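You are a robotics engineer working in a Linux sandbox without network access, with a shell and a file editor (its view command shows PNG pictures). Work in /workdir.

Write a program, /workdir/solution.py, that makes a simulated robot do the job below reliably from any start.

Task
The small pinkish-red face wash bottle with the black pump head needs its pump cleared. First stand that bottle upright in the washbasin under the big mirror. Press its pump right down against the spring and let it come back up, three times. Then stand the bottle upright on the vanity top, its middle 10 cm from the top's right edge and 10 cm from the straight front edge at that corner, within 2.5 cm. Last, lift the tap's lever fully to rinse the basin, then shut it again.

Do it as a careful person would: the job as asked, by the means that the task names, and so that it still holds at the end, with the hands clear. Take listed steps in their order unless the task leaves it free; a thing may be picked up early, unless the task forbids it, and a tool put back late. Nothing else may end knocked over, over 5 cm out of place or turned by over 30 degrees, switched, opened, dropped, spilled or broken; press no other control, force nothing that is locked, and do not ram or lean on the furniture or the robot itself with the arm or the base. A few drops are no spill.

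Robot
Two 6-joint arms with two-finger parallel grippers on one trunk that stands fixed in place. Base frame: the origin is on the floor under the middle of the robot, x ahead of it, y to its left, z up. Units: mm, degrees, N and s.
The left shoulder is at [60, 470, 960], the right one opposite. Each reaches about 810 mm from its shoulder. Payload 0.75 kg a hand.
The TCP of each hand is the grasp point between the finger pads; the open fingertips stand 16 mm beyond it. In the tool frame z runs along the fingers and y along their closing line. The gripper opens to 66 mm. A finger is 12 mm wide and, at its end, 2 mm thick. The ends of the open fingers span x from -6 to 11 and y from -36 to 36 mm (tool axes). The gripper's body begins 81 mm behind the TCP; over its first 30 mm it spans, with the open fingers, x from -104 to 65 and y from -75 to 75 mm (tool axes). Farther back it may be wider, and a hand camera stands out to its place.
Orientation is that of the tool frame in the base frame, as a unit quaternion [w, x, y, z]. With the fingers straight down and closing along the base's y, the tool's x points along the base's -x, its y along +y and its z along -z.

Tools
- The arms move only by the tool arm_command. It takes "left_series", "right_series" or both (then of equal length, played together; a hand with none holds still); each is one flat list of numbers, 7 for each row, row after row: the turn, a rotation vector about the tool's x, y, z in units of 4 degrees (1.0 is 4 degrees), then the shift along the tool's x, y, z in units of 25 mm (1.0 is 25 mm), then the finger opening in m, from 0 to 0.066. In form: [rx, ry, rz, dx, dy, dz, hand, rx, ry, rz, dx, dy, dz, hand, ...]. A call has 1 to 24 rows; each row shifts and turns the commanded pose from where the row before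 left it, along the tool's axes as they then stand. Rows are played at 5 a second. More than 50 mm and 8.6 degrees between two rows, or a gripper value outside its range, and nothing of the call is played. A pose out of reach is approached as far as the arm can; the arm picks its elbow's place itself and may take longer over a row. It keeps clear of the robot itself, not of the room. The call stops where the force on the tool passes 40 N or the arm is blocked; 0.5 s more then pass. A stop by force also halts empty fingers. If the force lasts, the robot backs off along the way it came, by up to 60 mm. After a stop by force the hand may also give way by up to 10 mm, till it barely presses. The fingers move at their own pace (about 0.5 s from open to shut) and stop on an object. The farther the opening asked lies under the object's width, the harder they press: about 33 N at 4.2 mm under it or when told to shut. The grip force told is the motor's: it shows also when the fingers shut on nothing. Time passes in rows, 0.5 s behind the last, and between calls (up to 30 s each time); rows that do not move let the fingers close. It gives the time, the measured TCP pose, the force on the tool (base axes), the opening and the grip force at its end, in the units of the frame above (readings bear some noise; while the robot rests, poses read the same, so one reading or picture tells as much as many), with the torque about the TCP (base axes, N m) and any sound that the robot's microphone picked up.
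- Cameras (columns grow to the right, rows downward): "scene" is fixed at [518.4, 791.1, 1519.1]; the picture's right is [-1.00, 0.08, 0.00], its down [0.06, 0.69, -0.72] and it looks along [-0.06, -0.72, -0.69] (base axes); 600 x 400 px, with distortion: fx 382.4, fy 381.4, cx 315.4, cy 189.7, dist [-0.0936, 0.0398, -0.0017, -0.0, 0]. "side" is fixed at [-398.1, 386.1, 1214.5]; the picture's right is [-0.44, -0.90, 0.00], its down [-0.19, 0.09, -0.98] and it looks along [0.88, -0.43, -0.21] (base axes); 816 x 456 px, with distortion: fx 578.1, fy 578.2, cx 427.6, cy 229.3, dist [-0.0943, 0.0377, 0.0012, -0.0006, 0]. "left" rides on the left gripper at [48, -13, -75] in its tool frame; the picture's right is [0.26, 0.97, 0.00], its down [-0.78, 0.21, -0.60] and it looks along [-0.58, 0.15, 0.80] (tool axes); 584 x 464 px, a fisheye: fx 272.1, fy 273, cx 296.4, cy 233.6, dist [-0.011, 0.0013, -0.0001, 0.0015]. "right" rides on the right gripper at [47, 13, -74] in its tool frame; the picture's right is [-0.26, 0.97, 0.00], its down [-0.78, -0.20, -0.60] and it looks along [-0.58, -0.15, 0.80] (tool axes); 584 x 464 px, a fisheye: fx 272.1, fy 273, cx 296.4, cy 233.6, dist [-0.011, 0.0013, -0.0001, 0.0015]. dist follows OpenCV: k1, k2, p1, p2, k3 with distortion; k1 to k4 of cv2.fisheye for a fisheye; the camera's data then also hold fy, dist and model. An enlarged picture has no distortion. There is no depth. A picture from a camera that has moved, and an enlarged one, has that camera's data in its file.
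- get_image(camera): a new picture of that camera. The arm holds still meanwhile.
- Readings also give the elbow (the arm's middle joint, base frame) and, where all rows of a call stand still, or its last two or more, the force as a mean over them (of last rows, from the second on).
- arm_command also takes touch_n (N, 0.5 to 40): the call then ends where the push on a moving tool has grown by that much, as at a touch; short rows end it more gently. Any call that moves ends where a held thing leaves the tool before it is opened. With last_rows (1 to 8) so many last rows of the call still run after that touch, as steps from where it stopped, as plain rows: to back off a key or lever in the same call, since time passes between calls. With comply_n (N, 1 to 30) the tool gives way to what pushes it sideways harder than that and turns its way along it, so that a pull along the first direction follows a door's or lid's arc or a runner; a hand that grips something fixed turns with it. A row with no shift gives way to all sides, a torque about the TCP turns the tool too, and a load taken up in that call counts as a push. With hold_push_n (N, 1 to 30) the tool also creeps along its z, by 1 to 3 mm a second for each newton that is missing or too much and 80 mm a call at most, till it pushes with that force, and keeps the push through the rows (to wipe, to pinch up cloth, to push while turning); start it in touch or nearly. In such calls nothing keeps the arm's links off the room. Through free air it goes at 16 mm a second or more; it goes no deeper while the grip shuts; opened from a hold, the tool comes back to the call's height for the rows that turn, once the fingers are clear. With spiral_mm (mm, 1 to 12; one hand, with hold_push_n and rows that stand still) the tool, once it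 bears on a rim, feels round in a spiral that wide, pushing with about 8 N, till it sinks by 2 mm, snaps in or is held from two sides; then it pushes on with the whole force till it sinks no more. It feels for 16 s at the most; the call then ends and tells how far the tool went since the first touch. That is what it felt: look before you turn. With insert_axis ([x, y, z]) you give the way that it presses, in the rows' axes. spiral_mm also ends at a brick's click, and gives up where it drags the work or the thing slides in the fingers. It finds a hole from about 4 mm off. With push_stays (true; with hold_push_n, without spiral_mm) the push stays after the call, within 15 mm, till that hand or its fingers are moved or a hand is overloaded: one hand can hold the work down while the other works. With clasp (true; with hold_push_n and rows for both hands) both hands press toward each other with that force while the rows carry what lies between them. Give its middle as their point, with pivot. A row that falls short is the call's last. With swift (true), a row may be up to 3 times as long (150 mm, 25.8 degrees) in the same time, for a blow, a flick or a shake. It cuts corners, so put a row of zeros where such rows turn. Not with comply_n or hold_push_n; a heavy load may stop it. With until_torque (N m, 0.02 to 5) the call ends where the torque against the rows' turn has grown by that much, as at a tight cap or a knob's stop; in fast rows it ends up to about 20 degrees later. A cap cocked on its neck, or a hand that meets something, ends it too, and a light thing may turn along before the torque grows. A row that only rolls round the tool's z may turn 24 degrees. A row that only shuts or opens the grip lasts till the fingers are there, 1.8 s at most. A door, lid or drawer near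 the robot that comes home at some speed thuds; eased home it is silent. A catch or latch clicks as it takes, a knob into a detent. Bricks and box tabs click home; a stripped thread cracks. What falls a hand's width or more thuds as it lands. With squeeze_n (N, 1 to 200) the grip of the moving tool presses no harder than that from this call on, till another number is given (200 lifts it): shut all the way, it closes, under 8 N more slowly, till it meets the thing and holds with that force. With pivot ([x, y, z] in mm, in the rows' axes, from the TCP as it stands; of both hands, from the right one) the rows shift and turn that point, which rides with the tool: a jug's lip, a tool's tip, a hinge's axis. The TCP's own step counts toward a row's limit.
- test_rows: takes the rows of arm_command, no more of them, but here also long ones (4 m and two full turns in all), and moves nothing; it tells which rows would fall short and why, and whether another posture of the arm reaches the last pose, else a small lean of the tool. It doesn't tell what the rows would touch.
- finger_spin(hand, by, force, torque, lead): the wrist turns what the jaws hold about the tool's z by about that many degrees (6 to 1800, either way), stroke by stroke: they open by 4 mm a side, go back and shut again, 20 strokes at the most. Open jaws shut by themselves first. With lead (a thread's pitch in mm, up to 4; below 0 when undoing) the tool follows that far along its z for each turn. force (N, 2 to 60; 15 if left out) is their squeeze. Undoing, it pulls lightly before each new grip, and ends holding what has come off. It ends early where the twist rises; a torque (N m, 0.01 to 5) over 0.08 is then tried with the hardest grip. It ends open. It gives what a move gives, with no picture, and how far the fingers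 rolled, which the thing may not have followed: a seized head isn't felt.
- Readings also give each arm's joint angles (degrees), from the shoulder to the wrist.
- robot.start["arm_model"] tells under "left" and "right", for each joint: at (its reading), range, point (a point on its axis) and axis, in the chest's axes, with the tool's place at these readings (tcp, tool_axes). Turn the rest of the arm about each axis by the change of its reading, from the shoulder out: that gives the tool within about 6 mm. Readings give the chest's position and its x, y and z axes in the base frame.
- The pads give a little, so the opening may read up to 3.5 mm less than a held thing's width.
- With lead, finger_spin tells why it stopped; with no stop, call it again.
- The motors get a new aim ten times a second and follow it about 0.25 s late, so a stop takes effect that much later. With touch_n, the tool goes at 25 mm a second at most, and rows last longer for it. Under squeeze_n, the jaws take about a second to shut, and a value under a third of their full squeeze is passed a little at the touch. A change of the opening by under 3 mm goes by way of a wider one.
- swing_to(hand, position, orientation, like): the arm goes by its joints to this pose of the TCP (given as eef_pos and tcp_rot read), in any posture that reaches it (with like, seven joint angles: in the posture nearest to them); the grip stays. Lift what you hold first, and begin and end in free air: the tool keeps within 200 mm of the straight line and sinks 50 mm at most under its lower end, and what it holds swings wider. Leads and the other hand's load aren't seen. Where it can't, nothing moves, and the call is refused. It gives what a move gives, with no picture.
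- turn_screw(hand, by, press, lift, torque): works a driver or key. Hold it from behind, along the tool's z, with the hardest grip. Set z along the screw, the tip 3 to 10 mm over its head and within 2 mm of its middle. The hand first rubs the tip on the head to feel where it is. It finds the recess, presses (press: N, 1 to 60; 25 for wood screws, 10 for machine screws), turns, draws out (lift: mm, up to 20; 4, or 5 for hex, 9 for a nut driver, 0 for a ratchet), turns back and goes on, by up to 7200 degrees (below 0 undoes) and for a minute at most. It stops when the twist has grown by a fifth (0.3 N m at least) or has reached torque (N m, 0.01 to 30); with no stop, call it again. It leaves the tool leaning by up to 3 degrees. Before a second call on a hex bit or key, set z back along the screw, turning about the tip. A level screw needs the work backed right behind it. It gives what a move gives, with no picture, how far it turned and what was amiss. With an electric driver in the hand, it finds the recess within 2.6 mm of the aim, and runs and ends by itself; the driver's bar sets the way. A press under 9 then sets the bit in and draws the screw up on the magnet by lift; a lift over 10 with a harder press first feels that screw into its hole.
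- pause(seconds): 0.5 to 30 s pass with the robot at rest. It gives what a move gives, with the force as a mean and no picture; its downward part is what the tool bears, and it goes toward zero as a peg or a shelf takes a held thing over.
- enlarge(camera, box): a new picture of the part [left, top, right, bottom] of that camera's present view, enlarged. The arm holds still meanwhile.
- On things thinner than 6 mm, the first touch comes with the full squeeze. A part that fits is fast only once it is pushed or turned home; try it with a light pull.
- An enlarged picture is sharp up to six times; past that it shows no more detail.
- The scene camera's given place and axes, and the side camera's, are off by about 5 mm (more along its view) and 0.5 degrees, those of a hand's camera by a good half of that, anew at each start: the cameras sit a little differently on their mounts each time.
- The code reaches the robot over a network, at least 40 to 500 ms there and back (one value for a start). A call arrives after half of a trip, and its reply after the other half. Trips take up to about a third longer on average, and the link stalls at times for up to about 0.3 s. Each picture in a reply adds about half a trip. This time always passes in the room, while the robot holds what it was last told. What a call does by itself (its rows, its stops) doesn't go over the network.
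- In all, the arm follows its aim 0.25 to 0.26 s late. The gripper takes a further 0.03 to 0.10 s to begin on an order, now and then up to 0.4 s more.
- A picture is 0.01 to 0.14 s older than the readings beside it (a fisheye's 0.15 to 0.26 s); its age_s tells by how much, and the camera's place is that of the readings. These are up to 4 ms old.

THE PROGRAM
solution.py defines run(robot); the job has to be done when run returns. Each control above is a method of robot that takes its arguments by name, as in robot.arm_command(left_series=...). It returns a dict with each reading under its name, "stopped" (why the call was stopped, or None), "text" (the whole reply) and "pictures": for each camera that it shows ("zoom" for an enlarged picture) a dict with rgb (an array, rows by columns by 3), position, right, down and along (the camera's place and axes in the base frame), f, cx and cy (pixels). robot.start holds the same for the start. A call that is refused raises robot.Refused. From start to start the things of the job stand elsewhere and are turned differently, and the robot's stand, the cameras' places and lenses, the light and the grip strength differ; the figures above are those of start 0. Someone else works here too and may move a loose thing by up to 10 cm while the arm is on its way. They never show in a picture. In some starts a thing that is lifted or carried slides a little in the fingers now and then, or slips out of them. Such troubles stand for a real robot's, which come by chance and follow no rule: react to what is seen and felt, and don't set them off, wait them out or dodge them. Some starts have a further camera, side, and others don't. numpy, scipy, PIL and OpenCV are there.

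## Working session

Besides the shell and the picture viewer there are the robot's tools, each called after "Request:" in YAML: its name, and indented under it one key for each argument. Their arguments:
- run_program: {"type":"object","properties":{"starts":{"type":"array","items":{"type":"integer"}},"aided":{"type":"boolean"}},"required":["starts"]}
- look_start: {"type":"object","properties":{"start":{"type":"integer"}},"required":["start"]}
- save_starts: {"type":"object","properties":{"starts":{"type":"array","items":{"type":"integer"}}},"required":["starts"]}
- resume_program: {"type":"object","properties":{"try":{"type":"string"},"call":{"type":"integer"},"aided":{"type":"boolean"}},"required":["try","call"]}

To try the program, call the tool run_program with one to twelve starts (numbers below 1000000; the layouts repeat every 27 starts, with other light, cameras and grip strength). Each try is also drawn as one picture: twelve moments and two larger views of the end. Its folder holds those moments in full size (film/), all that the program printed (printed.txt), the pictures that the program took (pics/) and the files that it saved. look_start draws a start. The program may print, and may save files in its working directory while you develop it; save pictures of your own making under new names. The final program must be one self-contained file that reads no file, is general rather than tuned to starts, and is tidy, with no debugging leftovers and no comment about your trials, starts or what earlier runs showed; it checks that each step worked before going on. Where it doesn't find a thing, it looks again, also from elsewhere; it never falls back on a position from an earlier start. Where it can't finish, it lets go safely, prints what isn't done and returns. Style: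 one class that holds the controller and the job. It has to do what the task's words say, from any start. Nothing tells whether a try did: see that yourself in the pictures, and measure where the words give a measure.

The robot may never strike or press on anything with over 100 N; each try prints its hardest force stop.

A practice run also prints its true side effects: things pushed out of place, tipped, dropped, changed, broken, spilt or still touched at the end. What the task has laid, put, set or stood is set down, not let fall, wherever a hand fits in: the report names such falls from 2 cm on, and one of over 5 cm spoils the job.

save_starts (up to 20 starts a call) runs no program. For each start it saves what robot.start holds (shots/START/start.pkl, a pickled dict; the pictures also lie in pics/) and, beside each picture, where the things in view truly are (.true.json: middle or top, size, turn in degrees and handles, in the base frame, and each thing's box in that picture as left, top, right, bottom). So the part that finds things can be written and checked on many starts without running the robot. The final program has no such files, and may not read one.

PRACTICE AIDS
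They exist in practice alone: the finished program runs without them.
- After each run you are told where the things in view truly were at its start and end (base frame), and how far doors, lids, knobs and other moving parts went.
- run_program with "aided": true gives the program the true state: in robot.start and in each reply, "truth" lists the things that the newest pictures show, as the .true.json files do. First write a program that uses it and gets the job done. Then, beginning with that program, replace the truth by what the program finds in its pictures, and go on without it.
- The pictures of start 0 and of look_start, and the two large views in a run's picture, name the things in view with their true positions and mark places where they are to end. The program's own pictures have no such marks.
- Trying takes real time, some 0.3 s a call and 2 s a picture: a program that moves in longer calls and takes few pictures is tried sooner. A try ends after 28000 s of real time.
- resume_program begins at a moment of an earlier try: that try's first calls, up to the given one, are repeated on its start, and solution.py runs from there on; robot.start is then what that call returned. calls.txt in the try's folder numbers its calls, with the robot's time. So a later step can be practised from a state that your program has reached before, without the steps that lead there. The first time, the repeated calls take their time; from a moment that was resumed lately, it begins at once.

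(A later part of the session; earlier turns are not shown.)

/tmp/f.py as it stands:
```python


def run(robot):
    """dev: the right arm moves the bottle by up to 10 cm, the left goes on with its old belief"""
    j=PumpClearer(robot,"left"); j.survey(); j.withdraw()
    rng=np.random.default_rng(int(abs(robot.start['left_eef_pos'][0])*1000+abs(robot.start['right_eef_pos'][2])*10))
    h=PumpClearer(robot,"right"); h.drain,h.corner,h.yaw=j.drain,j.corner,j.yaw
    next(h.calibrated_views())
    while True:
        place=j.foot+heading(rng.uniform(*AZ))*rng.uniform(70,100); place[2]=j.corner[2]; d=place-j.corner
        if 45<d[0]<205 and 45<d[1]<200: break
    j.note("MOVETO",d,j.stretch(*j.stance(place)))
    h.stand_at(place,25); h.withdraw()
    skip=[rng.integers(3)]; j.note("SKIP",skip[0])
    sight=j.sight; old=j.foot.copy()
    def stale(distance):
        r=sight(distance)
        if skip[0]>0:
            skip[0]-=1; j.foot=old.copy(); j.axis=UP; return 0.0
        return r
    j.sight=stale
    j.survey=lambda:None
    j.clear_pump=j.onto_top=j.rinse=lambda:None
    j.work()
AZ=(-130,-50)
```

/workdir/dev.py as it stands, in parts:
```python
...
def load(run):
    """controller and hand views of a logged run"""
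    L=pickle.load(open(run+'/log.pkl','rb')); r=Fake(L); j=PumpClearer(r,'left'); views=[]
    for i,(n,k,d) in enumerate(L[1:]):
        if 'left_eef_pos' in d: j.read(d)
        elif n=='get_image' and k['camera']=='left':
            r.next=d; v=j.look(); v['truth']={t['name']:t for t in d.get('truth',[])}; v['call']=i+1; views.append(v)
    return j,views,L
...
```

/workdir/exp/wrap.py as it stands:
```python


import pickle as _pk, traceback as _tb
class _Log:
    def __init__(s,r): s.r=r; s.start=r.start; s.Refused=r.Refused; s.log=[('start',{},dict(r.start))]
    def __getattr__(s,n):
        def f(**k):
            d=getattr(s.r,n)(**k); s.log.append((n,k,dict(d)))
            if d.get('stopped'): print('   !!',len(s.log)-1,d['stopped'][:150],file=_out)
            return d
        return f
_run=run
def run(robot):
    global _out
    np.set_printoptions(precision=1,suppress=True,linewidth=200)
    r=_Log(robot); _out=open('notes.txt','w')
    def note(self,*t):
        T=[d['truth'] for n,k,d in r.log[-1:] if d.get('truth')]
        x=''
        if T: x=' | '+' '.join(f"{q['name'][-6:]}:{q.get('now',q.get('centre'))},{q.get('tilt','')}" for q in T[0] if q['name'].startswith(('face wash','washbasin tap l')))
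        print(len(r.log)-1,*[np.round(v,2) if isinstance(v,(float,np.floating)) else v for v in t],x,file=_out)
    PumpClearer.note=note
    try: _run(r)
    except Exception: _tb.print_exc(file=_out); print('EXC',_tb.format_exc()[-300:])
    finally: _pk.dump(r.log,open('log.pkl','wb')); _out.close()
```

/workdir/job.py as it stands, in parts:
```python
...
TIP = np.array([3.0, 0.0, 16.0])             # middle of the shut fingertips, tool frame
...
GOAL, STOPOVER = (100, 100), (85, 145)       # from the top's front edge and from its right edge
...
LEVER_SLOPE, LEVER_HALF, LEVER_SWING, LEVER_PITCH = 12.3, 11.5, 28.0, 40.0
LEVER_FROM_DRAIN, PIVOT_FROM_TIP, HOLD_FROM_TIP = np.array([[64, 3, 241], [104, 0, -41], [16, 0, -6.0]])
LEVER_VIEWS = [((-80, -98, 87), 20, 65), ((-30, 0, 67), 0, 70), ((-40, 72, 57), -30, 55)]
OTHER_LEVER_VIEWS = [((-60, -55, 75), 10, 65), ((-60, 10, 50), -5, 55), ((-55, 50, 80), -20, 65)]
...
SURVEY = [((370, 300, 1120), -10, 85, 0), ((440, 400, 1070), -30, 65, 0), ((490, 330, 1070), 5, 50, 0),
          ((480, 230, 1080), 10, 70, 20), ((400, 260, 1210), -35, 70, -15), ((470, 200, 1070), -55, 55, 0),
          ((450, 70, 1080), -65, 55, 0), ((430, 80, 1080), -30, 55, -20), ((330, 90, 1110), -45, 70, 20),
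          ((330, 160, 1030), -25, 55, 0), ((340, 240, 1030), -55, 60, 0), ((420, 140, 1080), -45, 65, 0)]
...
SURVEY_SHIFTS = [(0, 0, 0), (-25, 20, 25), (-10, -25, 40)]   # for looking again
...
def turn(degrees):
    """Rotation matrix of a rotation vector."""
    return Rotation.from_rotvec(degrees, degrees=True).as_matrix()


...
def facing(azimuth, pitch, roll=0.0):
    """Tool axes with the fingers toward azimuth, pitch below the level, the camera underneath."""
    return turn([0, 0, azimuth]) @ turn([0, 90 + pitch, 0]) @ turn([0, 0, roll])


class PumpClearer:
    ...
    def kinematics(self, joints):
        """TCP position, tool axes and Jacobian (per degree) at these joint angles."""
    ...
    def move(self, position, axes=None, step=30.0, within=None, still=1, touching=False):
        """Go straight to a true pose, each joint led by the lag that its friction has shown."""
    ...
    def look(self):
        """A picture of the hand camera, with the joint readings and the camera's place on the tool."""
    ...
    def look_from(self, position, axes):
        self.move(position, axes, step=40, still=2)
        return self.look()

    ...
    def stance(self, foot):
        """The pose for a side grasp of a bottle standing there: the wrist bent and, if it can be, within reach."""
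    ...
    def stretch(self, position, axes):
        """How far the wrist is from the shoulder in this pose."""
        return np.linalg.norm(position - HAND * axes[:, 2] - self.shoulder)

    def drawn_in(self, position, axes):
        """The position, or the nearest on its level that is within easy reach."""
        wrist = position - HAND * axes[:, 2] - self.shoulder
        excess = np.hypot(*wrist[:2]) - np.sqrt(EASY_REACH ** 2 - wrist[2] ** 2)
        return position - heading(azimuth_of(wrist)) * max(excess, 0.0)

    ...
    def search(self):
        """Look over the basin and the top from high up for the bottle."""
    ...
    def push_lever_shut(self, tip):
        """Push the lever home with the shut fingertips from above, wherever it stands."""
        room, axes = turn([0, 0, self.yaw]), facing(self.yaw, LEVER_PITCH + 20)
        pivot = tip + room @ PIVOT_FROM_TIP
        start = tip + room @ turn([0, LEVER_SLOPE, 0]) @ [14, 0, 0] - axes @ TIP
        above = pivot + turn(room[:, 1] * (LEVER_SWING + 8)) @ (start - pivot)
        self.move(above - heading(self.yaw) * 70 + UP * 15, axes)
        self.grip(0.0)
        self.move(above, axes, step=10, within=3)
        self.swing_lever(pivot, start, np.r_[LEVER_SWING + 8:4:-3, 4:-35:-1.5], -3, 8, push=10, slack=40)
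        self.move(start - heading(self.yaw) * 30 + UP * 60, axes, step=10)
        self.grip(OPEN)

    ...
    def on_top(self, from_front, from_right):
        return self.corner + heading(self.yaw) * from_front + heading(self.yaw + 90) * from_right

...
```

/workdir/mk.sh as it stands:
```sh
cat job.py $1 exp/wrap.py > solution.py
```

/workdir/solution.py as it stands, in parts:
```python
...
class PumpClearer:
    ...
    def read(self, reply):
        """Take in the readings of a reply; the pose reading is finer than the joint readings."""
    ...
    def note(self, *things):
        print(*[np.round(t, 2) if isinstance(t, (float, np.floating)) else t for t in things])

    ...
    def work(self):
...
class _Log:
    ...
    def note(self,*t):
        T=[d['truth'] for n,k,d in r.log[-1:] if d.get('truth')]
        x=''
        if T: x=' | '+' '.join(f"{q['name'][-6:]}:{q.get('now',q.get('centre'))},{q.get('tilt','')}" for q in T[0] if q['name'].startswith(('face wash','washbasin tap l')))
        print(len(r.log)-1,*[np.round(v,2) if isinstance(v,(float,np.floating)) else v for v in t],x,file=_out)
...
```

View /workdir/runs/017_start9/film.png

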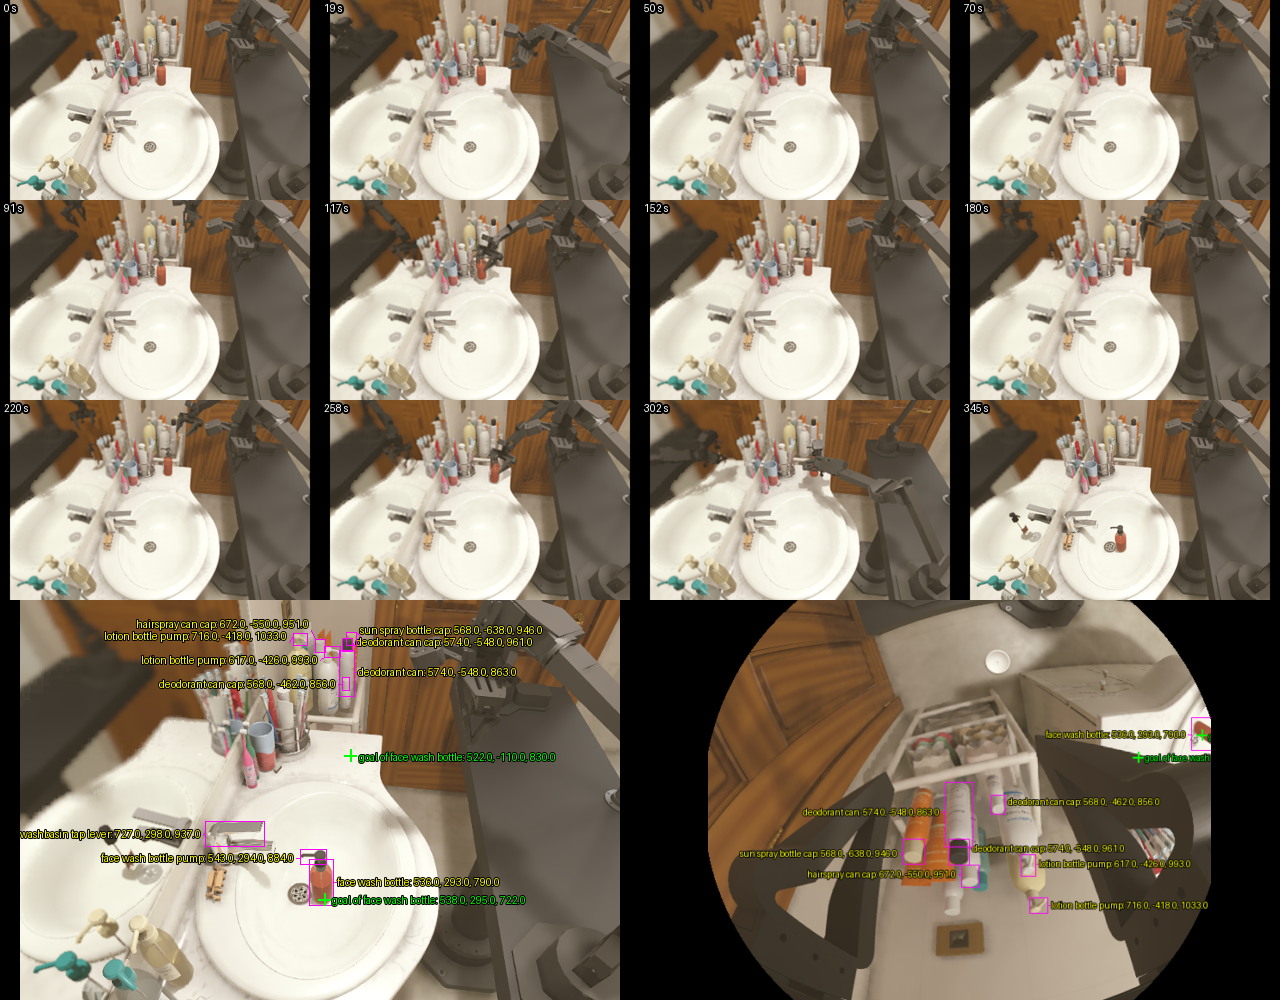

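```bash
cd /workdir && cat > exp/leftopen.py <<'E'


def run(robot):
    """dev: the first closing of the lever ends early"""
    j=PumpClearer(robot,"left")
    rng=np.random.default_rng(int(abs(robot.start['left_eef_pos'][0])*1000+abs(robot.start['right_eef_pos'][2])*10))
    stop=STOPS[rng.integers(len(STOPS))]; left=[1]; swing=j.swing_lever
    def early(pivot,start,angles,*a,**k):
        if angles[-1]<angles[0] and left[0]:
            left[0]=0; angles=np.r_[angles[0]:stop:-2]; j.note("EARLY",stop)
        return swing(pivot,start,angles,*a,**k)
    j.swing_lever=early
    if OTHER:
        sl=j.sight_lever; n=[1]
        def first(views):
            if n[0]: n[0]=0; return None
            return sl(views)
        j.sight_lever=first
    j.into_basin=j.clear_pump=j.onto_top=lambda:None
    j.work()
E
(cat exp/leftopen.py; echo "STOPS=[21,10,4,2]; OTHER=True") > /tmp/f.py; ./mk.sh /tmp/f.py; python3 -c "import ast;ast.parse(open('solution.py').read())"
```

```text
(no output)
```

Request:
run_program:
  starts: [3,5,9,0,1]
  aided: true

```text
start 3: the program ran to its end; ended at 163 s after 105 calls; force stops 0; side effects: none; picture: runs/018_start3/film.png
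truly, at the start (base frame, mm): face wash bottle middle [538.0, -90.0, 898.0], turned 175.0 degrees; washbasin top [488.0, 245.0, 722.0], turned -90.0 degrees; face wash bottle pump middle [539.0, -83.0, 992.0], slid to -0.0 (shut 0.0, open 13.0); vanity right top top [500.0, -150.0, 830.0], turned -90.0 degrees; washbasin tap lever middle [677.0, 248.0, 937.0], turned to -0.0 degrees (shut 0.0, open 28.0); lotion bottle pump middle [567.0, -476.0, 993.0], slid to -0.0 (shut 0.0, open 13.0); deodorant can cap middle [524.0, -598.0, 961.0], turned -80.0 degrees; deodorant can cap middle [518.0, -512.0, 856.0], turned -90.0 degrees; sun spray bottle cap middle [518.0, -688.0, 946.0], turned -90.0 degrees; lotion bottle pump middle [666.0, -468.0, 1033.0], slid to -0.0 (shut 0.0, open 13.0); deodorant can middle [524.0, -598.0, 863.0], turned -80.0 degrees; hairspray can cap middle [622.0, -600.0, 951.0], turned -90.0 degrees; lotion bottle middle [574.0, -478.0, 866.0], turned -105.0 degrees; deodorant can middle [518.0, -512.0, 811.0], turned -90.0 degrees; sun spray bottle middle [518.0, -688.0, 856.0], turned -90.0 degrees
truly, at the end (base frame, mm): face wash bottle middle [538.0, -90.0, 898.0], turned 175.0 degrees; washbasin top [488.0, 245.0, 722.0], turned -90.0 degrees; face wash bottle pump middle [539.0, -83.0, 992.0], slid to -0.0 (shut 0.0, open 13.0); vanity right top top [500.0, -150.0, 830.0], turned -90.0 degrees; washbasin tap lever middle [677.0, 248.0, 937.0], turned to -0.0 degrees (shut 0.0, open 28.0); lotion bottle pump middle [567.0, -476.0, 993.0], slid to -0.0 (shut 0.0, open 13.0); deodorant can cap middle [524.0, -598.0, 961.0], turned -80.0 degrees; deodorant can cap middle [518.0, -512.0, 856.0], turned -90.0 degrees; sun spray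 bottle cap middle [518.0, -688.0, 946.0], turned -90.0 degrees; lotion bottle pump middle [666.0, -468.0, 1033.0], slid to -0.0 (shut 0.0, open 13.0); deodorant can middle [524.0, -598.0, 863.0], turned -80.0 degrees; hairspray can cap middle [622.0, -600.0, 951.0], turned -90.0 degrees; lotion bottle middle [574.0, -478.0, 866.0], turned -105.0 degrees; deodorant can middle [518.0, -512.0, 811.0], turned -90.0 degrees; sun spray bottle middle [518.0, -688.0, 856.0], turned -90.0 degrees
truly, parts that move: face wash bottle pump slides from 0 (shut) to 13 (open) mm: -0 at the start, -0 to -0 on the way, -0 at the end; washbasin tap lever turns from 0 (shut) to 28 (open) degrees: -0 at the start, -0 to 28 on the way, -0 at the end; lotion bottle pump slides from 0 (shut) to 13 (open) mm: -0 at the start, -0 to -0 on the way, -0 at the end; hand lotion bottle pump slides from 0 (shut) to 13 (open) mm: -0 at the start, -0 to -0 on the way, -0 at the end; hair claw jaw turns from 0 (shut) to 50 (open) degrees: -0 at the start, -0 to -0 on the way, -0 at the end; micellar water bottle pump slides from 0 (shut) to 13 (open) mm: -0 at the start, -0 to -0 on the way, -0 at the end; hand soap bottle pump slides from 0 (shut) to 13 (open) mm: -0 at the start, -0 to -0 on the way, -0 at the end

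start 5: the program ran to its end; ended at 133 s after 75 calls; force stops 0; side effects: none; picture: runs/018_start5/film.png
truly, at the start (base frame, mm): face wash bottle middle [581.0, -37.0, 898.0], turned -125.0 degrees; washbasin top [538.0, 295.0, 722.0], turned -90.0 degrees; face wash bottle pump middle [575.0, -33.0, 992.0], slid to -0.0 (shut 0.0, open 13.0); vanity right top top [550.0, -100.0, 830.0], turned -90.0 degrees; washbasin tap lever middle [727.0, 298.0, 937.0], turned to -0.0 degrees (shut 0.0, open 28.0); deodorant can cap middle [574.0, -548.0, 961.0], turned -80.0 degrees; lotion bottle pump middle [617.0, -426.0, 993.0], slid to -0.0 (shut 0.0, open 13.0); sun spray bottle cap middle [568.0, -638.0, 946.0], turned -90.0 degrees; deodorant can cap middle [568.0, -462.0, 856.0], turned -90.0 degrees; deodorant can middle [574.0, -548.0, 863.0], turned -80.0 degrees; hairspray can cap middle [672.0, -550.0, 951.0], turned -90.0 degrees; lotion bottle pump middle [716.0, -418.0, 1033.0], slid to -0.0 (shut 0.0, open 13.0); sun spray bottle middle [568.0, -638.0, 856.0], turned -90.0 degrees; deodorant can middle [568.0, -462.0, 811.0], turned -90.0 degrees; lotion bottle middle [624.0, -428.0, 866.0], turned -105.0 degrees
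truly, at the end (base frame, mm): face wash bottle middle [581.0, -37.0, 898.0], turned -125.0 degrees; washbasin top [538.0, 295.0, 722.0], turned -90.0 degrees; face wash bottle pump middle [575.0, -33.0, 992.0], slid to -0.0 (shut 0.0, open 13.0); vanity right top top [550.0, -100.0, 830.0], turned -90.0 degrees; washbasin tap lever middle [728.0, 298.0, 939.0], turned to 4.7 degrees (shut 0.0, open 28.0); deodorant can cap middle [574.0, -548.0, 961.0], turned -80.0 degrees; lotion bottle pump middle [617.0, -426.0, 993.0], slid to -0.0 (shut 0.0, open 13.0); sun spray bottle cap middle [568.0, -638.0, 946.0], turned -90.0 degrees; deodorant can cap middle [568.0, -462.0, 856.0], turned -90.0 degrees; deodorant can middle [574.0, -548.0, 863.0], turned -80.0 degrees; hairspray can cap middle [672.0, -550.0, 951.0], turned -90.0 degrees; lotion bottle pump middle [716.0, -418.0, 1033.0], slid to -0.0 (shut 0.0, open 13.0); sun spray bottle middle [568.0, -638.0, 856.0], turned -90.0 degrees; deodorant can middle [568.0, -462.0, 811.0], turned -90.0 degrees; lotion bottle middle [624.0, -428.0, 866.0], turned -105.0 degrees
truly, parts that move: face wash bottle pump slides from 0 (shut) to 13 (open) mm: -0 at the start, -0 to -0 on the way, -0 at the end; washbasin tap lever turns from 0 (shut) to 28 (open) degrees: -0 at the start, -0 to 28 on the way, 4.7 at the end; lotion bottle pump slides from 0 (shut) to 13 (open) mm: -0 at the start, -0 to -0 on the way, -0 at the end; hand lotion bottle pump slides from 0 (shut) to 13 (open) mm: -0 at the start, -0 to -0 on the way, -0 at the end; hair claw jaw turns from 0 (shut) to 50 (open) degrees: -0 at the start, -0 to -0 on the way, -0 at the end; micellar water bottle pump slides from 0 (shut) to 13 (open) mm: -0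 at the start, -0 to -0 on the way, -0 at the end; mouth rinse bottle flip lid turns from 0 (shut) to 150 (open) degrees: -0 at the start, -0 to -0 on the way, -0 at the end; hand soap bottle pump slides from 0 (shut) to 13 (open) mm: -0 at the start, -0 to -0 on the way, -0 at the end
Not done: rinse the basin and shut the tap (a place is out of the arm's reach).

start 9: the program ran to its end; ended at 109 s after 76 calls; force stops 0; side effects: none; picture: runs/018_start9/film.png
truly, at the start (base frame, mm): face wash bottle middle [584.0, -42.0, 898.0], turned 85.0 degrees; washbasin top [538.0, 295.0, 722.0], turned -90.0 degrees; face wash bottle pump middle [591.0, -43.0, 992.0], slid to -0.0 (shut 0.0, open 13.0); vanity right top top [550.0, -100.0, 830.0], turned -90.0 degrees; washbasin tap lever middle [727.0, 298.0, 937.0], turned to -0.0 degrees (shut 0.0, open 28.0); deodorant can cap middle [574.0, -548.0, 961.0], turned -80.0 degrees; lotion bottle pump middle [617.0, -426.0, 993.0], slid to -0.0 (shut 0.0, open 13.0); sun spray bottle cap middle [568.0, -638.0, 946.0], turned -90.0 degrees; deodorant can cap middle [568.0, -462.0, 856.0], turned -90.0 degrees; deodorant can middle [574.0, -548.0, 863.0], turned -80.0 degrees; hairspray can cap middle [672.0, -550.0, 951.0], turned -90.0 degrees; lotion bottle pump middle [716.0, -418.0, 1033.0], slid to -0.0 (shut 0.0, open 13.0); sun spray bottle middle [568.0, -638.0, 856.0], turned -90.0 degrees; deodorant can middle [568.0, -462.0, 811.0], turned -90.0 degrees; lotion bottle middle [624.0, -428.0, 866.0], turned -105.0 degrees
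truly, at the end (base frame, mm): face wash bottle middle [584.0, -42.0, 898.0], turned 85.0 degrees; washbasin top [538.0, 295.0, 722.0], turned -90.0 degrees; face wash bottle pump middle [591.0, -43.0, 992.0], slid to -0.0 (shut 0.0, open 13.0); vanity right top top [550.0, -100.0, 830.0], turned -90.0 degrees; washbasin tap lever middle [728.0, 298.0, 939.0], turned to 4.2 degrees (shut 0.0, open 28.0); deodorant can cap middle [574.0, -548.0, 961.0], turned -80.0 degrees; lotion bottle pump middle [617.0, -426.0, 993.0], slid to -0.0 (shut 0.0, open 13.0); sun spray bottle cap middle [568.0, -638.0, 946.0], turned -90.0 degrees; deodorant can cap middle [568.0, -462.0, 856.0], turned -90.0 degrees; deodorant can middle [574.0, -548.0, 863.0], turned -80.0 degrees; hairspray can cap middle [672.0, -550.0, 951.0], turned -90.0 degrees; lotion bottle pump middle [716.0, -418.0, 1033.0], slid to -0.0 (shut 0.0, open 13.0); sun spray bottle middle [568.0, -638.0, 856.0], turned -90.0 degrees; deodorant can middle [568.0, -462.0, 811.0], turned -90.0 degrees; lotion bottle middle [624.0, -428.0, 866.0], turned -105.0 degrees
truly, parts that move: face wash bottle pump slides from 0 (shut) to 13 (open) mm: -0 at the start, -0 to -0 on the way, -0 at the end; washbasin tap lever turns from 0 (shut) to 28 (open) degrees: -0 at the start, -0 to 28 on the way, 4.2 at the end; lotion bottle pump slides from 0 (shut) to 13 (open) mm: -0 at the start, -0 to -0 on the way, -0 at the end; hair claw jaw turns from 0 (shut) to 50 (open) degrees: -0 at the start, -0 to -0 on the way, -0 at the end; hand lotion bottle pump slides from 0 (shut) to 13 (open) mm: -0 at the start, -0 to -0 on the way, -0 at the end; micellar water bottle pump slides from 0 (shut) to 13 (open) mm: -0 at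 the start, -0 to -0 on the way, -0 at the end; mouth rinse bottle flip lid turns from 0 (shut) to 150 (open) degrees: -0 at the start, -0 to -0 on the way, -0 at the end; hand soap bottle pump slides from 0 (shut) to 13 (open) mm: -0 at the start, -0 to -0 on the way, -0 at the end
Not done: rinse the basin and shut the tap (a place is out of the arm's reach).

start 0: the program ran to its end; ended at 185 s after 112 calls; force stops 0; side effects: none; picture: runs/018_start0/film.png
truly, at the start (base frame, mm): face wash bottle middle [530.0, 38.0, 898.0], turned 95.0 degrees; washbasin top [488.0, 345.0, 722.0], turned -90.0 degrees; face wash bottle pump middle [537.0, 39.0, 992.0], slid to -0.0 (shut 0.0, open 13.0); vanity right top top [500.0, -50.0, 830.0], turned -90.0 degrees; washbasin tap lever middle [677.0, 348.0, 937.0], turned to -0.0 degrees (shut 0.0, open 28.0); deodorant can cap middle [524.0, -498.0, 961.0], turned -80.0 degrees; sun spray bottle cap middle [518.0, -588.0, 946.0], turned -90.0 degrees; lotion bottle pump middle [567.0, -376.0, 993.0], slid to -0.0 (shut 0.0, open 13.0); deodorant can cap middle [518.0, -412.0, 856.0], turned -90.0 degrees; deodorant can middle [524.0, -498.0, 863.0], turned -80.0 degrees; hairspray can cap middle [622.0, -500.0, 951.0], turned -90.0 degrees; sun spray bottle middle [518.0, -588.0, 856.0], turned -90.0 degrees; lotion bottle pump middle [666.0, -368.0, 1033.0], slid to -0.0 (shut 0.0, open 13.0); dry shampoo can cap middle [678.0, -555.0, 991.0], turned -90.0 degrees; lotion bottle middle [574.0, -378.0, 866.0], turned -105.0 degrees; deodorant can middle [518.0, -412.0, 811.0], turned -90.0 degrees
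truly, at the end (base frame, mm): face wash bottle middle [530.0, 38.0, 898.0], turned 95.0 degrees; washbasin top [488.0, 345.0, 722.0], turned -90.0 degrees; face wash bottle pump middle [537.0, 39.0, 992.0], slid to -0.0 (shut 0.0, open 13.0); vanity right top top [500.0, -50.0, 830.0], turned -90.0 degrees; washbasin tap lever middle [677.0, 348.0, 937.0], turned to -0.0 degrees (shut 0.0, open 28.0); deodorant can cap middle [524.0, -498.0, 961.0], turned -80.0 degrees; sun spray bottle cap middle [518.0, -588.0, 946.0], turned -90.0 degrees; lotion bottle pump middle [567.0, -376.0, 993.0], slid to -0.0 (shut 0.0, open 13.0); deodorant can cap middle [518.0, -412.0, 856.0], turned -90.0 degrees; deodorant can middle [524.0, -498.0, 863.0], turned -80.0 degrees; hairspray can cap middle [622.0, -500.0, 951.0], turned -90.0 degrees; sun spray bottle middle [518.0, -588.0, 856.0], turned -90.0 degrees; lotion bottle pump middle [666.0, -368.0, 1033.0], slid to -0.0 (shut 0.0, open 13.0); dry shampoo can cap middle [678.0, -555.0, 991.0], turned -90.0 degrees; lotion bottle middle [574.0, -378.0, 866.0], turned -105.0 degrees; deodorant can middle [518.0, -412.0, 811.0], turned -90.0 degrees
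truly, parts that move: face wash bottle pump slides from 0 (shut) to 13 (open) mm: -0 at the start, -0 to -0 on the way, -0 at the end; washbasin tap lever turns from 0 (shut) to 28 (open) degrees: -0 at the start, -0 to 28 on the way, -0 at the end; lotion bottle pump slides from 0 (shut) to 13 (open) mm: -0 at the start, -0 to -0 on the way, -0 at the end; hair claw jaw turns from 0 (shut) to 50 (open) degrees: -0 at the start, -0 to -0 on the way, -0 at the end; hand lotion bottle pump slides from 0 (shut) to 13 (open) mm: -0 at the start, -0 to -0 on the way, -0 at the end; micellar water bottle pump slides from 0 (shut) to 13 (open) mm: -0 at the start, -0 to -0 on the way, -0 at the end; mouth rinse bottle flip lid turns from 0 (shut) to 150 (open) degrees: -0 at the start, -0 to -0 on the way, -0 at the end; hand soap bottle pump slides from 0 (shut) to 13 (open) mm: -0 at the start, -0 to -0 on the way, -0 at the end

start 1: the program ran to its end; ended at 152 s after 102 calls; force stops 0; side effects: none; picture: runs/018_start1/film.png
truly, at the start (base frame, mm): face wash bottle middle [533.0, -34.0, 898.0], turned 3.0 degrees; washbasin top [488.0, 295.0, 722.0], turned -90.0 degrees; face wash bottle pump middle [533.0, -41.0, 992.0], slid to -0.0 (shut 0.0, open 13.0); vanity right top top [500.0, -100.0, 830.0], turned -90.0 degrees; washbasin tap lever middle [677.0, 298.0, 937.0], turned to -0.0 degrees (shut 0.0, open 28.0); deodorant can cap middle [524.0, -548.0, 961.0], turned -80.0 degrees; lotion bottle pump middle [567.0, -426.0, 993.0], slid to -0.0 (shut 0.0, open 13.0); sun spray bottle cap middle [518.0, -638.0, 946.0], turned -90.0 degrees; deodorant can cap middle [518.0, -462.0, 856.0], turned -90.0 degrees; deodorant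 can middle [524.0, -548.0, 863.0], turned -80.0 degrees; hairspray can cap middle [622.0, -550.0, 951.0], turned -90.0 degrees; lotion bottle pump middle [666.0, -418.0, 1033.0], slid to -0.0 (shut 0.0, open 13.0); lotion bottle middle [574.0, -428.0, 866.0], turned -105.0 degrees; sun spray bottle middle [518.0, -638.0, 856.0], turned -90.0 degrees; deodorant can middle [518.0, -462.0, 811.0], turned -90.0 degrees; dry shampoo can cap middle [678.0, -605.0, 991.0], turned -90.0 degrees
truly, at the end (base frame, mm): face wash bottle middle [533.0, -34.0, 898.0], turned 3.0 degrees; washbasin top [488.0, 295.0, 722.0], turned -90.0 degrees; face wash bottle pump middle [533.0, -41.0, 992.0], slid to -0.0 (shut 0.0, open 13.0); vanity right top top [500.0, -100.0, 830.0], turned -90.0 degrees; washbasin tap lever middle [677.0, 298.0, 937.0], turned to -0.0 degrees (shut 0.0, open 28.0); deodorant can cap middle [524.0, -548.0, 961.0], turned -80.0 degrees; lotion bottle pump middle [567.0, -426.0, 993.0], slid to -0.0 (shut 0.0, open 13.0); sun spray bottle cap middle [518.0, -638.0, 946.0], turned -90.0 degrees; deodorant can cap middle [518.0, -462.0, 856.0], turned -90.0 degrees; deodorant can middle [524.0, -548.0, 863.0], turned -80.0 degrees; hairspray can cap middle [622.0, -550.0, 951.0], turned -90.0 degrees; lotion bottle pump middle [666.0, -418.0, 1033.0], slid to -0.0 (shut 0.0, open 13.0); lotion bottle middle [574.0, -428.0, 866.0], turned -105.0 degrees; sun spray bottle middle [518.0, -638.0, 856.0], turned -90.0 degrees; deodorant can middle [518.0, -462.0, 811.0], turned -90.0 degrees; dry shampoo can cap middle [678.0, -605.0, 991.0], turned -90.0 degrees
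truly, parts that move: face wash bottle pump slides from 0 (shut) to 13 (open) mm: -0 at the start, -0 to -0 on the way, -0 at the end; washbasin tap lever turns from 0 (shut) to 28 (open) degrees: -0 at the start, -0 to 28 on the way, -0 at the end; lotion bottle pump slides from 0 (shut) to 13 (open) mm: -0 at the start, -0 to -0 on the way, -0 at the end; hair claw jaw turns from 0 (shut) to 50 (open) degrees: -0 at the start, -0 to -0 on the way, -0 at the end; hand lotion bottle pump slides from 0 (shut) to 13 (open) mm: -0 at the start, -0 to -0 on the way, -0 at the end; micellar water bottle pump slides from 0 (shut) to 13 (open) mm: -0 at the start, -0 to -0 on the way, -0 at the end; mouth rinse bottle flip lid turns from 0 (shut) to 150 (open) degrees: -0 at the start, -0 to -0 on the way, -0 at the end
```

```bash
cd /workdir && for r in runs/018_*; do echo $r; grep -v feel $r/notes.txt | tail -n +5 | sed 's/|.*lever:/| /' | cut -c1-110; done; python3 - <<'E'
import numpy as np,job
from job import *
sh=np.array([60,470,960.])
for tip in ([652,298,961.],[602,248,961.]):
  tip=np.array(tip); pivot=tip+PIVOT_FROM_TIP
  for p in (40,45,50,55,60):
    axes=facing(0,p); start=tip+turn([0,LEVER_SLOPE,0])@[14,0,0]-axes@TIP
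    above=pivot+turn([0,36,0])@(start-pivot)
    print(p,above.round(),np.linalg.norm(above-200*axes[:,2]-sh).round())
  for v in LEVER_VIEWS+OTHER_LEVER_VIEWS: print(np.linalg.norm(tip+v[0]-200*facing(v[1],v[2])[:,2]-sh).round(),end=' ')
  print()
E
```

```text
runs/018_start0
30 lever [598.  345.7 958. ] [ 1.5 -0.7 -2. ] 0.64  | -0.0,
36 lever held 24.4 [-1.1 -0.3 -2.7]  | 0.1,
52 lever up True 25.78  | 28.0,
54 EARLY 2  | 28.0,
65 lever down False 5.13  | 5.7,
75 lever [606.2 345.4 964.7] [ 9.7 -1.   4.6] 0.47  | 5.4,
75 lever after [ 8.2 -0.3  6.6]  | 5.4,
101 lever down True 2.99  | -0.0,
109 lever [600.  345.3 957.6] [ 3.5 -1.2 -2.5] 0.68  | -0.0,
109 lever after [ 2.  -0.4 -0.5]  | -0.0,
runs/018_start1
30 lever [609.  315.2 970.4] [-3.9  1.3  1.4] 0.55  | -0.0,
34 lever held 24.1 [-0.8 -0.  -2.7]  | -0.0,
49 lever up True 26.17  | 28.0,
51 EARLY 21  | 28.0,
53 lever down False 23.05  | 24.8,
62 lever [600.5 302.9 959.2] [-12.4 -11.   -9.8] 0.29  | 24.5,
91 lever down False 3.08  | -0.0,
99 lever [610.  315.5 969.8] [-2.9  1.6  0.8] 0.63  | -0.0,
99 lever after [ 1.   0.3 -0.5]  | -0.0,
runs/018_start3
30 lever [597.  237.2 964.3] [-1.2 -0.1  0.1] 0.53  | -0.0,
34 lever held 25.6 [-0.4  0.   0.2]  | 0.0,
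47 lever up True 24.27  | 28.0,
49 EARLY 4  | 28.0,
59 lever down False 7.88  | 10.2,
69 lever [593.3 242.1 961.1] [-4.9  4.8 -3. ] 0.28  | 9.6,
94 lever down True 2.95  | -0.0,
102 lever [597.8 237.2 964.1] [-0.4 -0.2 -0. ] 0.59  | -0.0,
102 lever after [ 0.8 -0.1 -0.2]  | -0.0,
runs/018_start5
30 lever [652.2 293.1 963.1] [-1.1 -0.4  0.1] 0.56  | -0.0,
34 lever held 25.7 [-0.6 -0.9 -0.1]  | 0.0,
47 lever up True 26.13  | 28.0,
49 EARLY 4  | 27.9,
60 lever down False 4.8  | 5.2,
70 lever [661.2 293.1 967.8] [ 7.9 -0.4  4.9] 0.47  | 4.7,
70 lever after [ 9.  -0.   4.7]  | 4.7,
runs/018_start9
30 lever [649.8 307.7 962.9] [ 1.1  0.5 -0.3] 0.53  | -0.0,
35 lever held 25.5 [-0.9 -0.7  0.6]  | -0.0,
48 lever up True 24.21  | 28.0,
50 EARLY 2  | 28.0,
61 lever down False 3.28  | 4.7,
71 lever [655.3 307.9 968.3] [6.6 0.7 5.1] 0.48  | 4.2,
71 lever after [5.5 0.2 5.4]  | 4.2,
40 [ 704.  298. 1020.] 553.0
45 [ 706.  298. 1020.] 570.0
50 [ 707.  298. 1020.] 587.0
55 [ 709.  298. 1020.] 604.0
60 [ 710.  298. 1019.] 621.0
591.0 582.0 506.0 571.0 494.0 536.0 
40 [ 654.  248. 1020.] 529.0
45 [ 656.  248. 1020.] 544.0
50 [ 657.  248. 1020.] 561.0
55 [ 659.  248. 1020.] 577.0
60 [ 660.  248. 1019.] 594.0
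584.0 558.0 469.0 557.0 471.0 505.0 
```

```bash
cd /workdir && cat > reach.py <<'E'
import glob,pickle,numpy as np,job,re
from job import *
class R: pass
r=R(); r.start=pickle.load(open('shots/0/start.pkl','rb'))
j=PumpClearer(r,'left'); P=np.array(j.model['point']); print(P.round(), j.model['range'])
best=0
for e in np.arange(-30,60,1.0):
    q=np.array([0,0,e,0,90,0.]); at,ax,_=j.kinematics(q); best=max(best,j.stretch(at,ax))
    if e%10==0: print(e,j.stretch(at,ax).round(1),end='; ')
print('max',best)
rows=[]
for f in sorted(glob.glob('runs/01*/notes.txt')):
    t=open(f).read(); m=re.search(r'corner \[([^\]]*)\] (\S+)',t); d=re.search(r'drain \[([^\]]*)\]',t)
    if not m: continue
    j.corner=np.array(m.group(1).split(),float); j.yaw=float(m.group(2)); j.drain=np.array(d.group(1).split(),float)
    g=j.on_top(*GOAL); s=j.stretch(*j.stance(g)); room=turn([0,0,j.yaw]); tip=j.drain+room@LEVER_FROM_DRAIN
    v=[j.stretch(tip+room@a,facing(b+j.yaw,c)) for a,b,c in LEVER_VIEWS]
    rows.append((s,max(v),f[5:-10],j.corner.round(),j.yaw))
for x in sorted(rows,key=lambda x:-x[0])[:8]: print(*[np.round(v,1) if isinstance(v,float) else v for v in x])
print()
for x in sorted(rows,key=lambda x:-x[1])[:5]: print(*[np.round(v,1) if isinstance(v,float) else v for v in x])
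print(len(rows),'yaw',np.std([x[4] for x in rows]),np.abs([x[4] for x in rows]).max())
E
python3 reach.py
```

```text
[[ 60. 470. -48.]
 [ 60. 470.   0.]
 [ 60. 470.   0.]
 [ 97. 427. 301.]
 [222. 284. 363.]
 [284. 212. 395.]
 [283. 213. 290.]] [[-175.0, 175.0], [-104.0, 70.0], [0.0, 0.0], [2.0, 178.0], [-175.0, 175.0], [-105.0, 126.0], [-175.0, 175.0]]
-30.0 567.0; -20.0 583.4; -10.0 595.5; 0.0 602.9; 10.0 605.8; 20.0 604.1; 30.0 597.8; 40.0 586.9; 50.0 571.6; max 605.8502452906237
579.7 585.3 010_start16 [ 353. -269.  827.] -1.8
579.7 585.1 015_start3 [ 363. -264.  829.] -1.4
579.5 584.3 017_start3 [ 362. -265.  826.] -1.2
579.4 584.8 018_start3 [ 361. -265.  828.] -1.3
579.3 585.5 011_start3 [ 362. -265.  829.] -1.2
577.6 584.0 011_start102 [ 398. -249.  830.] 2.3
574.5 583.4 010_start21 [ 397. -243.  833.] 1.7
572.0 594.7 017_start5 [ 426. -214.  825.] 0.2

572.0 594.7 017_start5 [ 426. -214.  825.] 0.2
571.8 594.6 018_start5 [ 423. -216.  825.] -0.1
571.0 593.7 015_start5 [ 421. -216.  824.] -0.3
568.2 590.3 014_start12 [ 422. -208.  833.] -0.4
567.8 589.2 015_start9 [ 428. -208.  828.] 1.0
43 yaw 0.9231309739275015 2.28
```

```bash
cd /workdir && python3 - <<'E'
s=open('job.py').read()
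def rep(a,b):
    global s
    assert s.count(a)==1,(a,s.count(a))
    s=s.replace(a,b)
rep("facing(self.yaw, LEVER_PITCH + 20)","facing(self.yaw, LEVER_PITCH + 5)")
rep("-3, 8, push=10, slack=40)","-10, 10, push=12, slack=40)")
rep("""        self.move(position, axes, step=40, still=2)
        return self.look()""","""        self.move(self.drawn_in(position, axes), axes, step=40, still=2)
        return self.look()""")
open('job.py','w').write(s)
import numpy as np
from job import *
sh=np.array([60,470,960.])
for shift in SURVEY_SHIFTS: print([int(np.linalg.norm(np.add(p,shift)-200*facing(a,b,c)[:,2]-sh)) for p,a,b,c in SURVEY])
E
(cat exp/leftopen.py; echo "STOPS=[23,23,10,3]; OTHER=False") > /tmp/f.py; ./mk.sh /tmp/f.py
```

```text
[492, 423, 428, 531, 549, 473, 533, 514, 522, 388, 361, 503]
[490, 423, 420, 521, 551, 464, 521, 503, 517, 381, 356, 494]
[525, 447, 456, 561, 584, 500, 563, 548, 561, 425, 394, 536]
```

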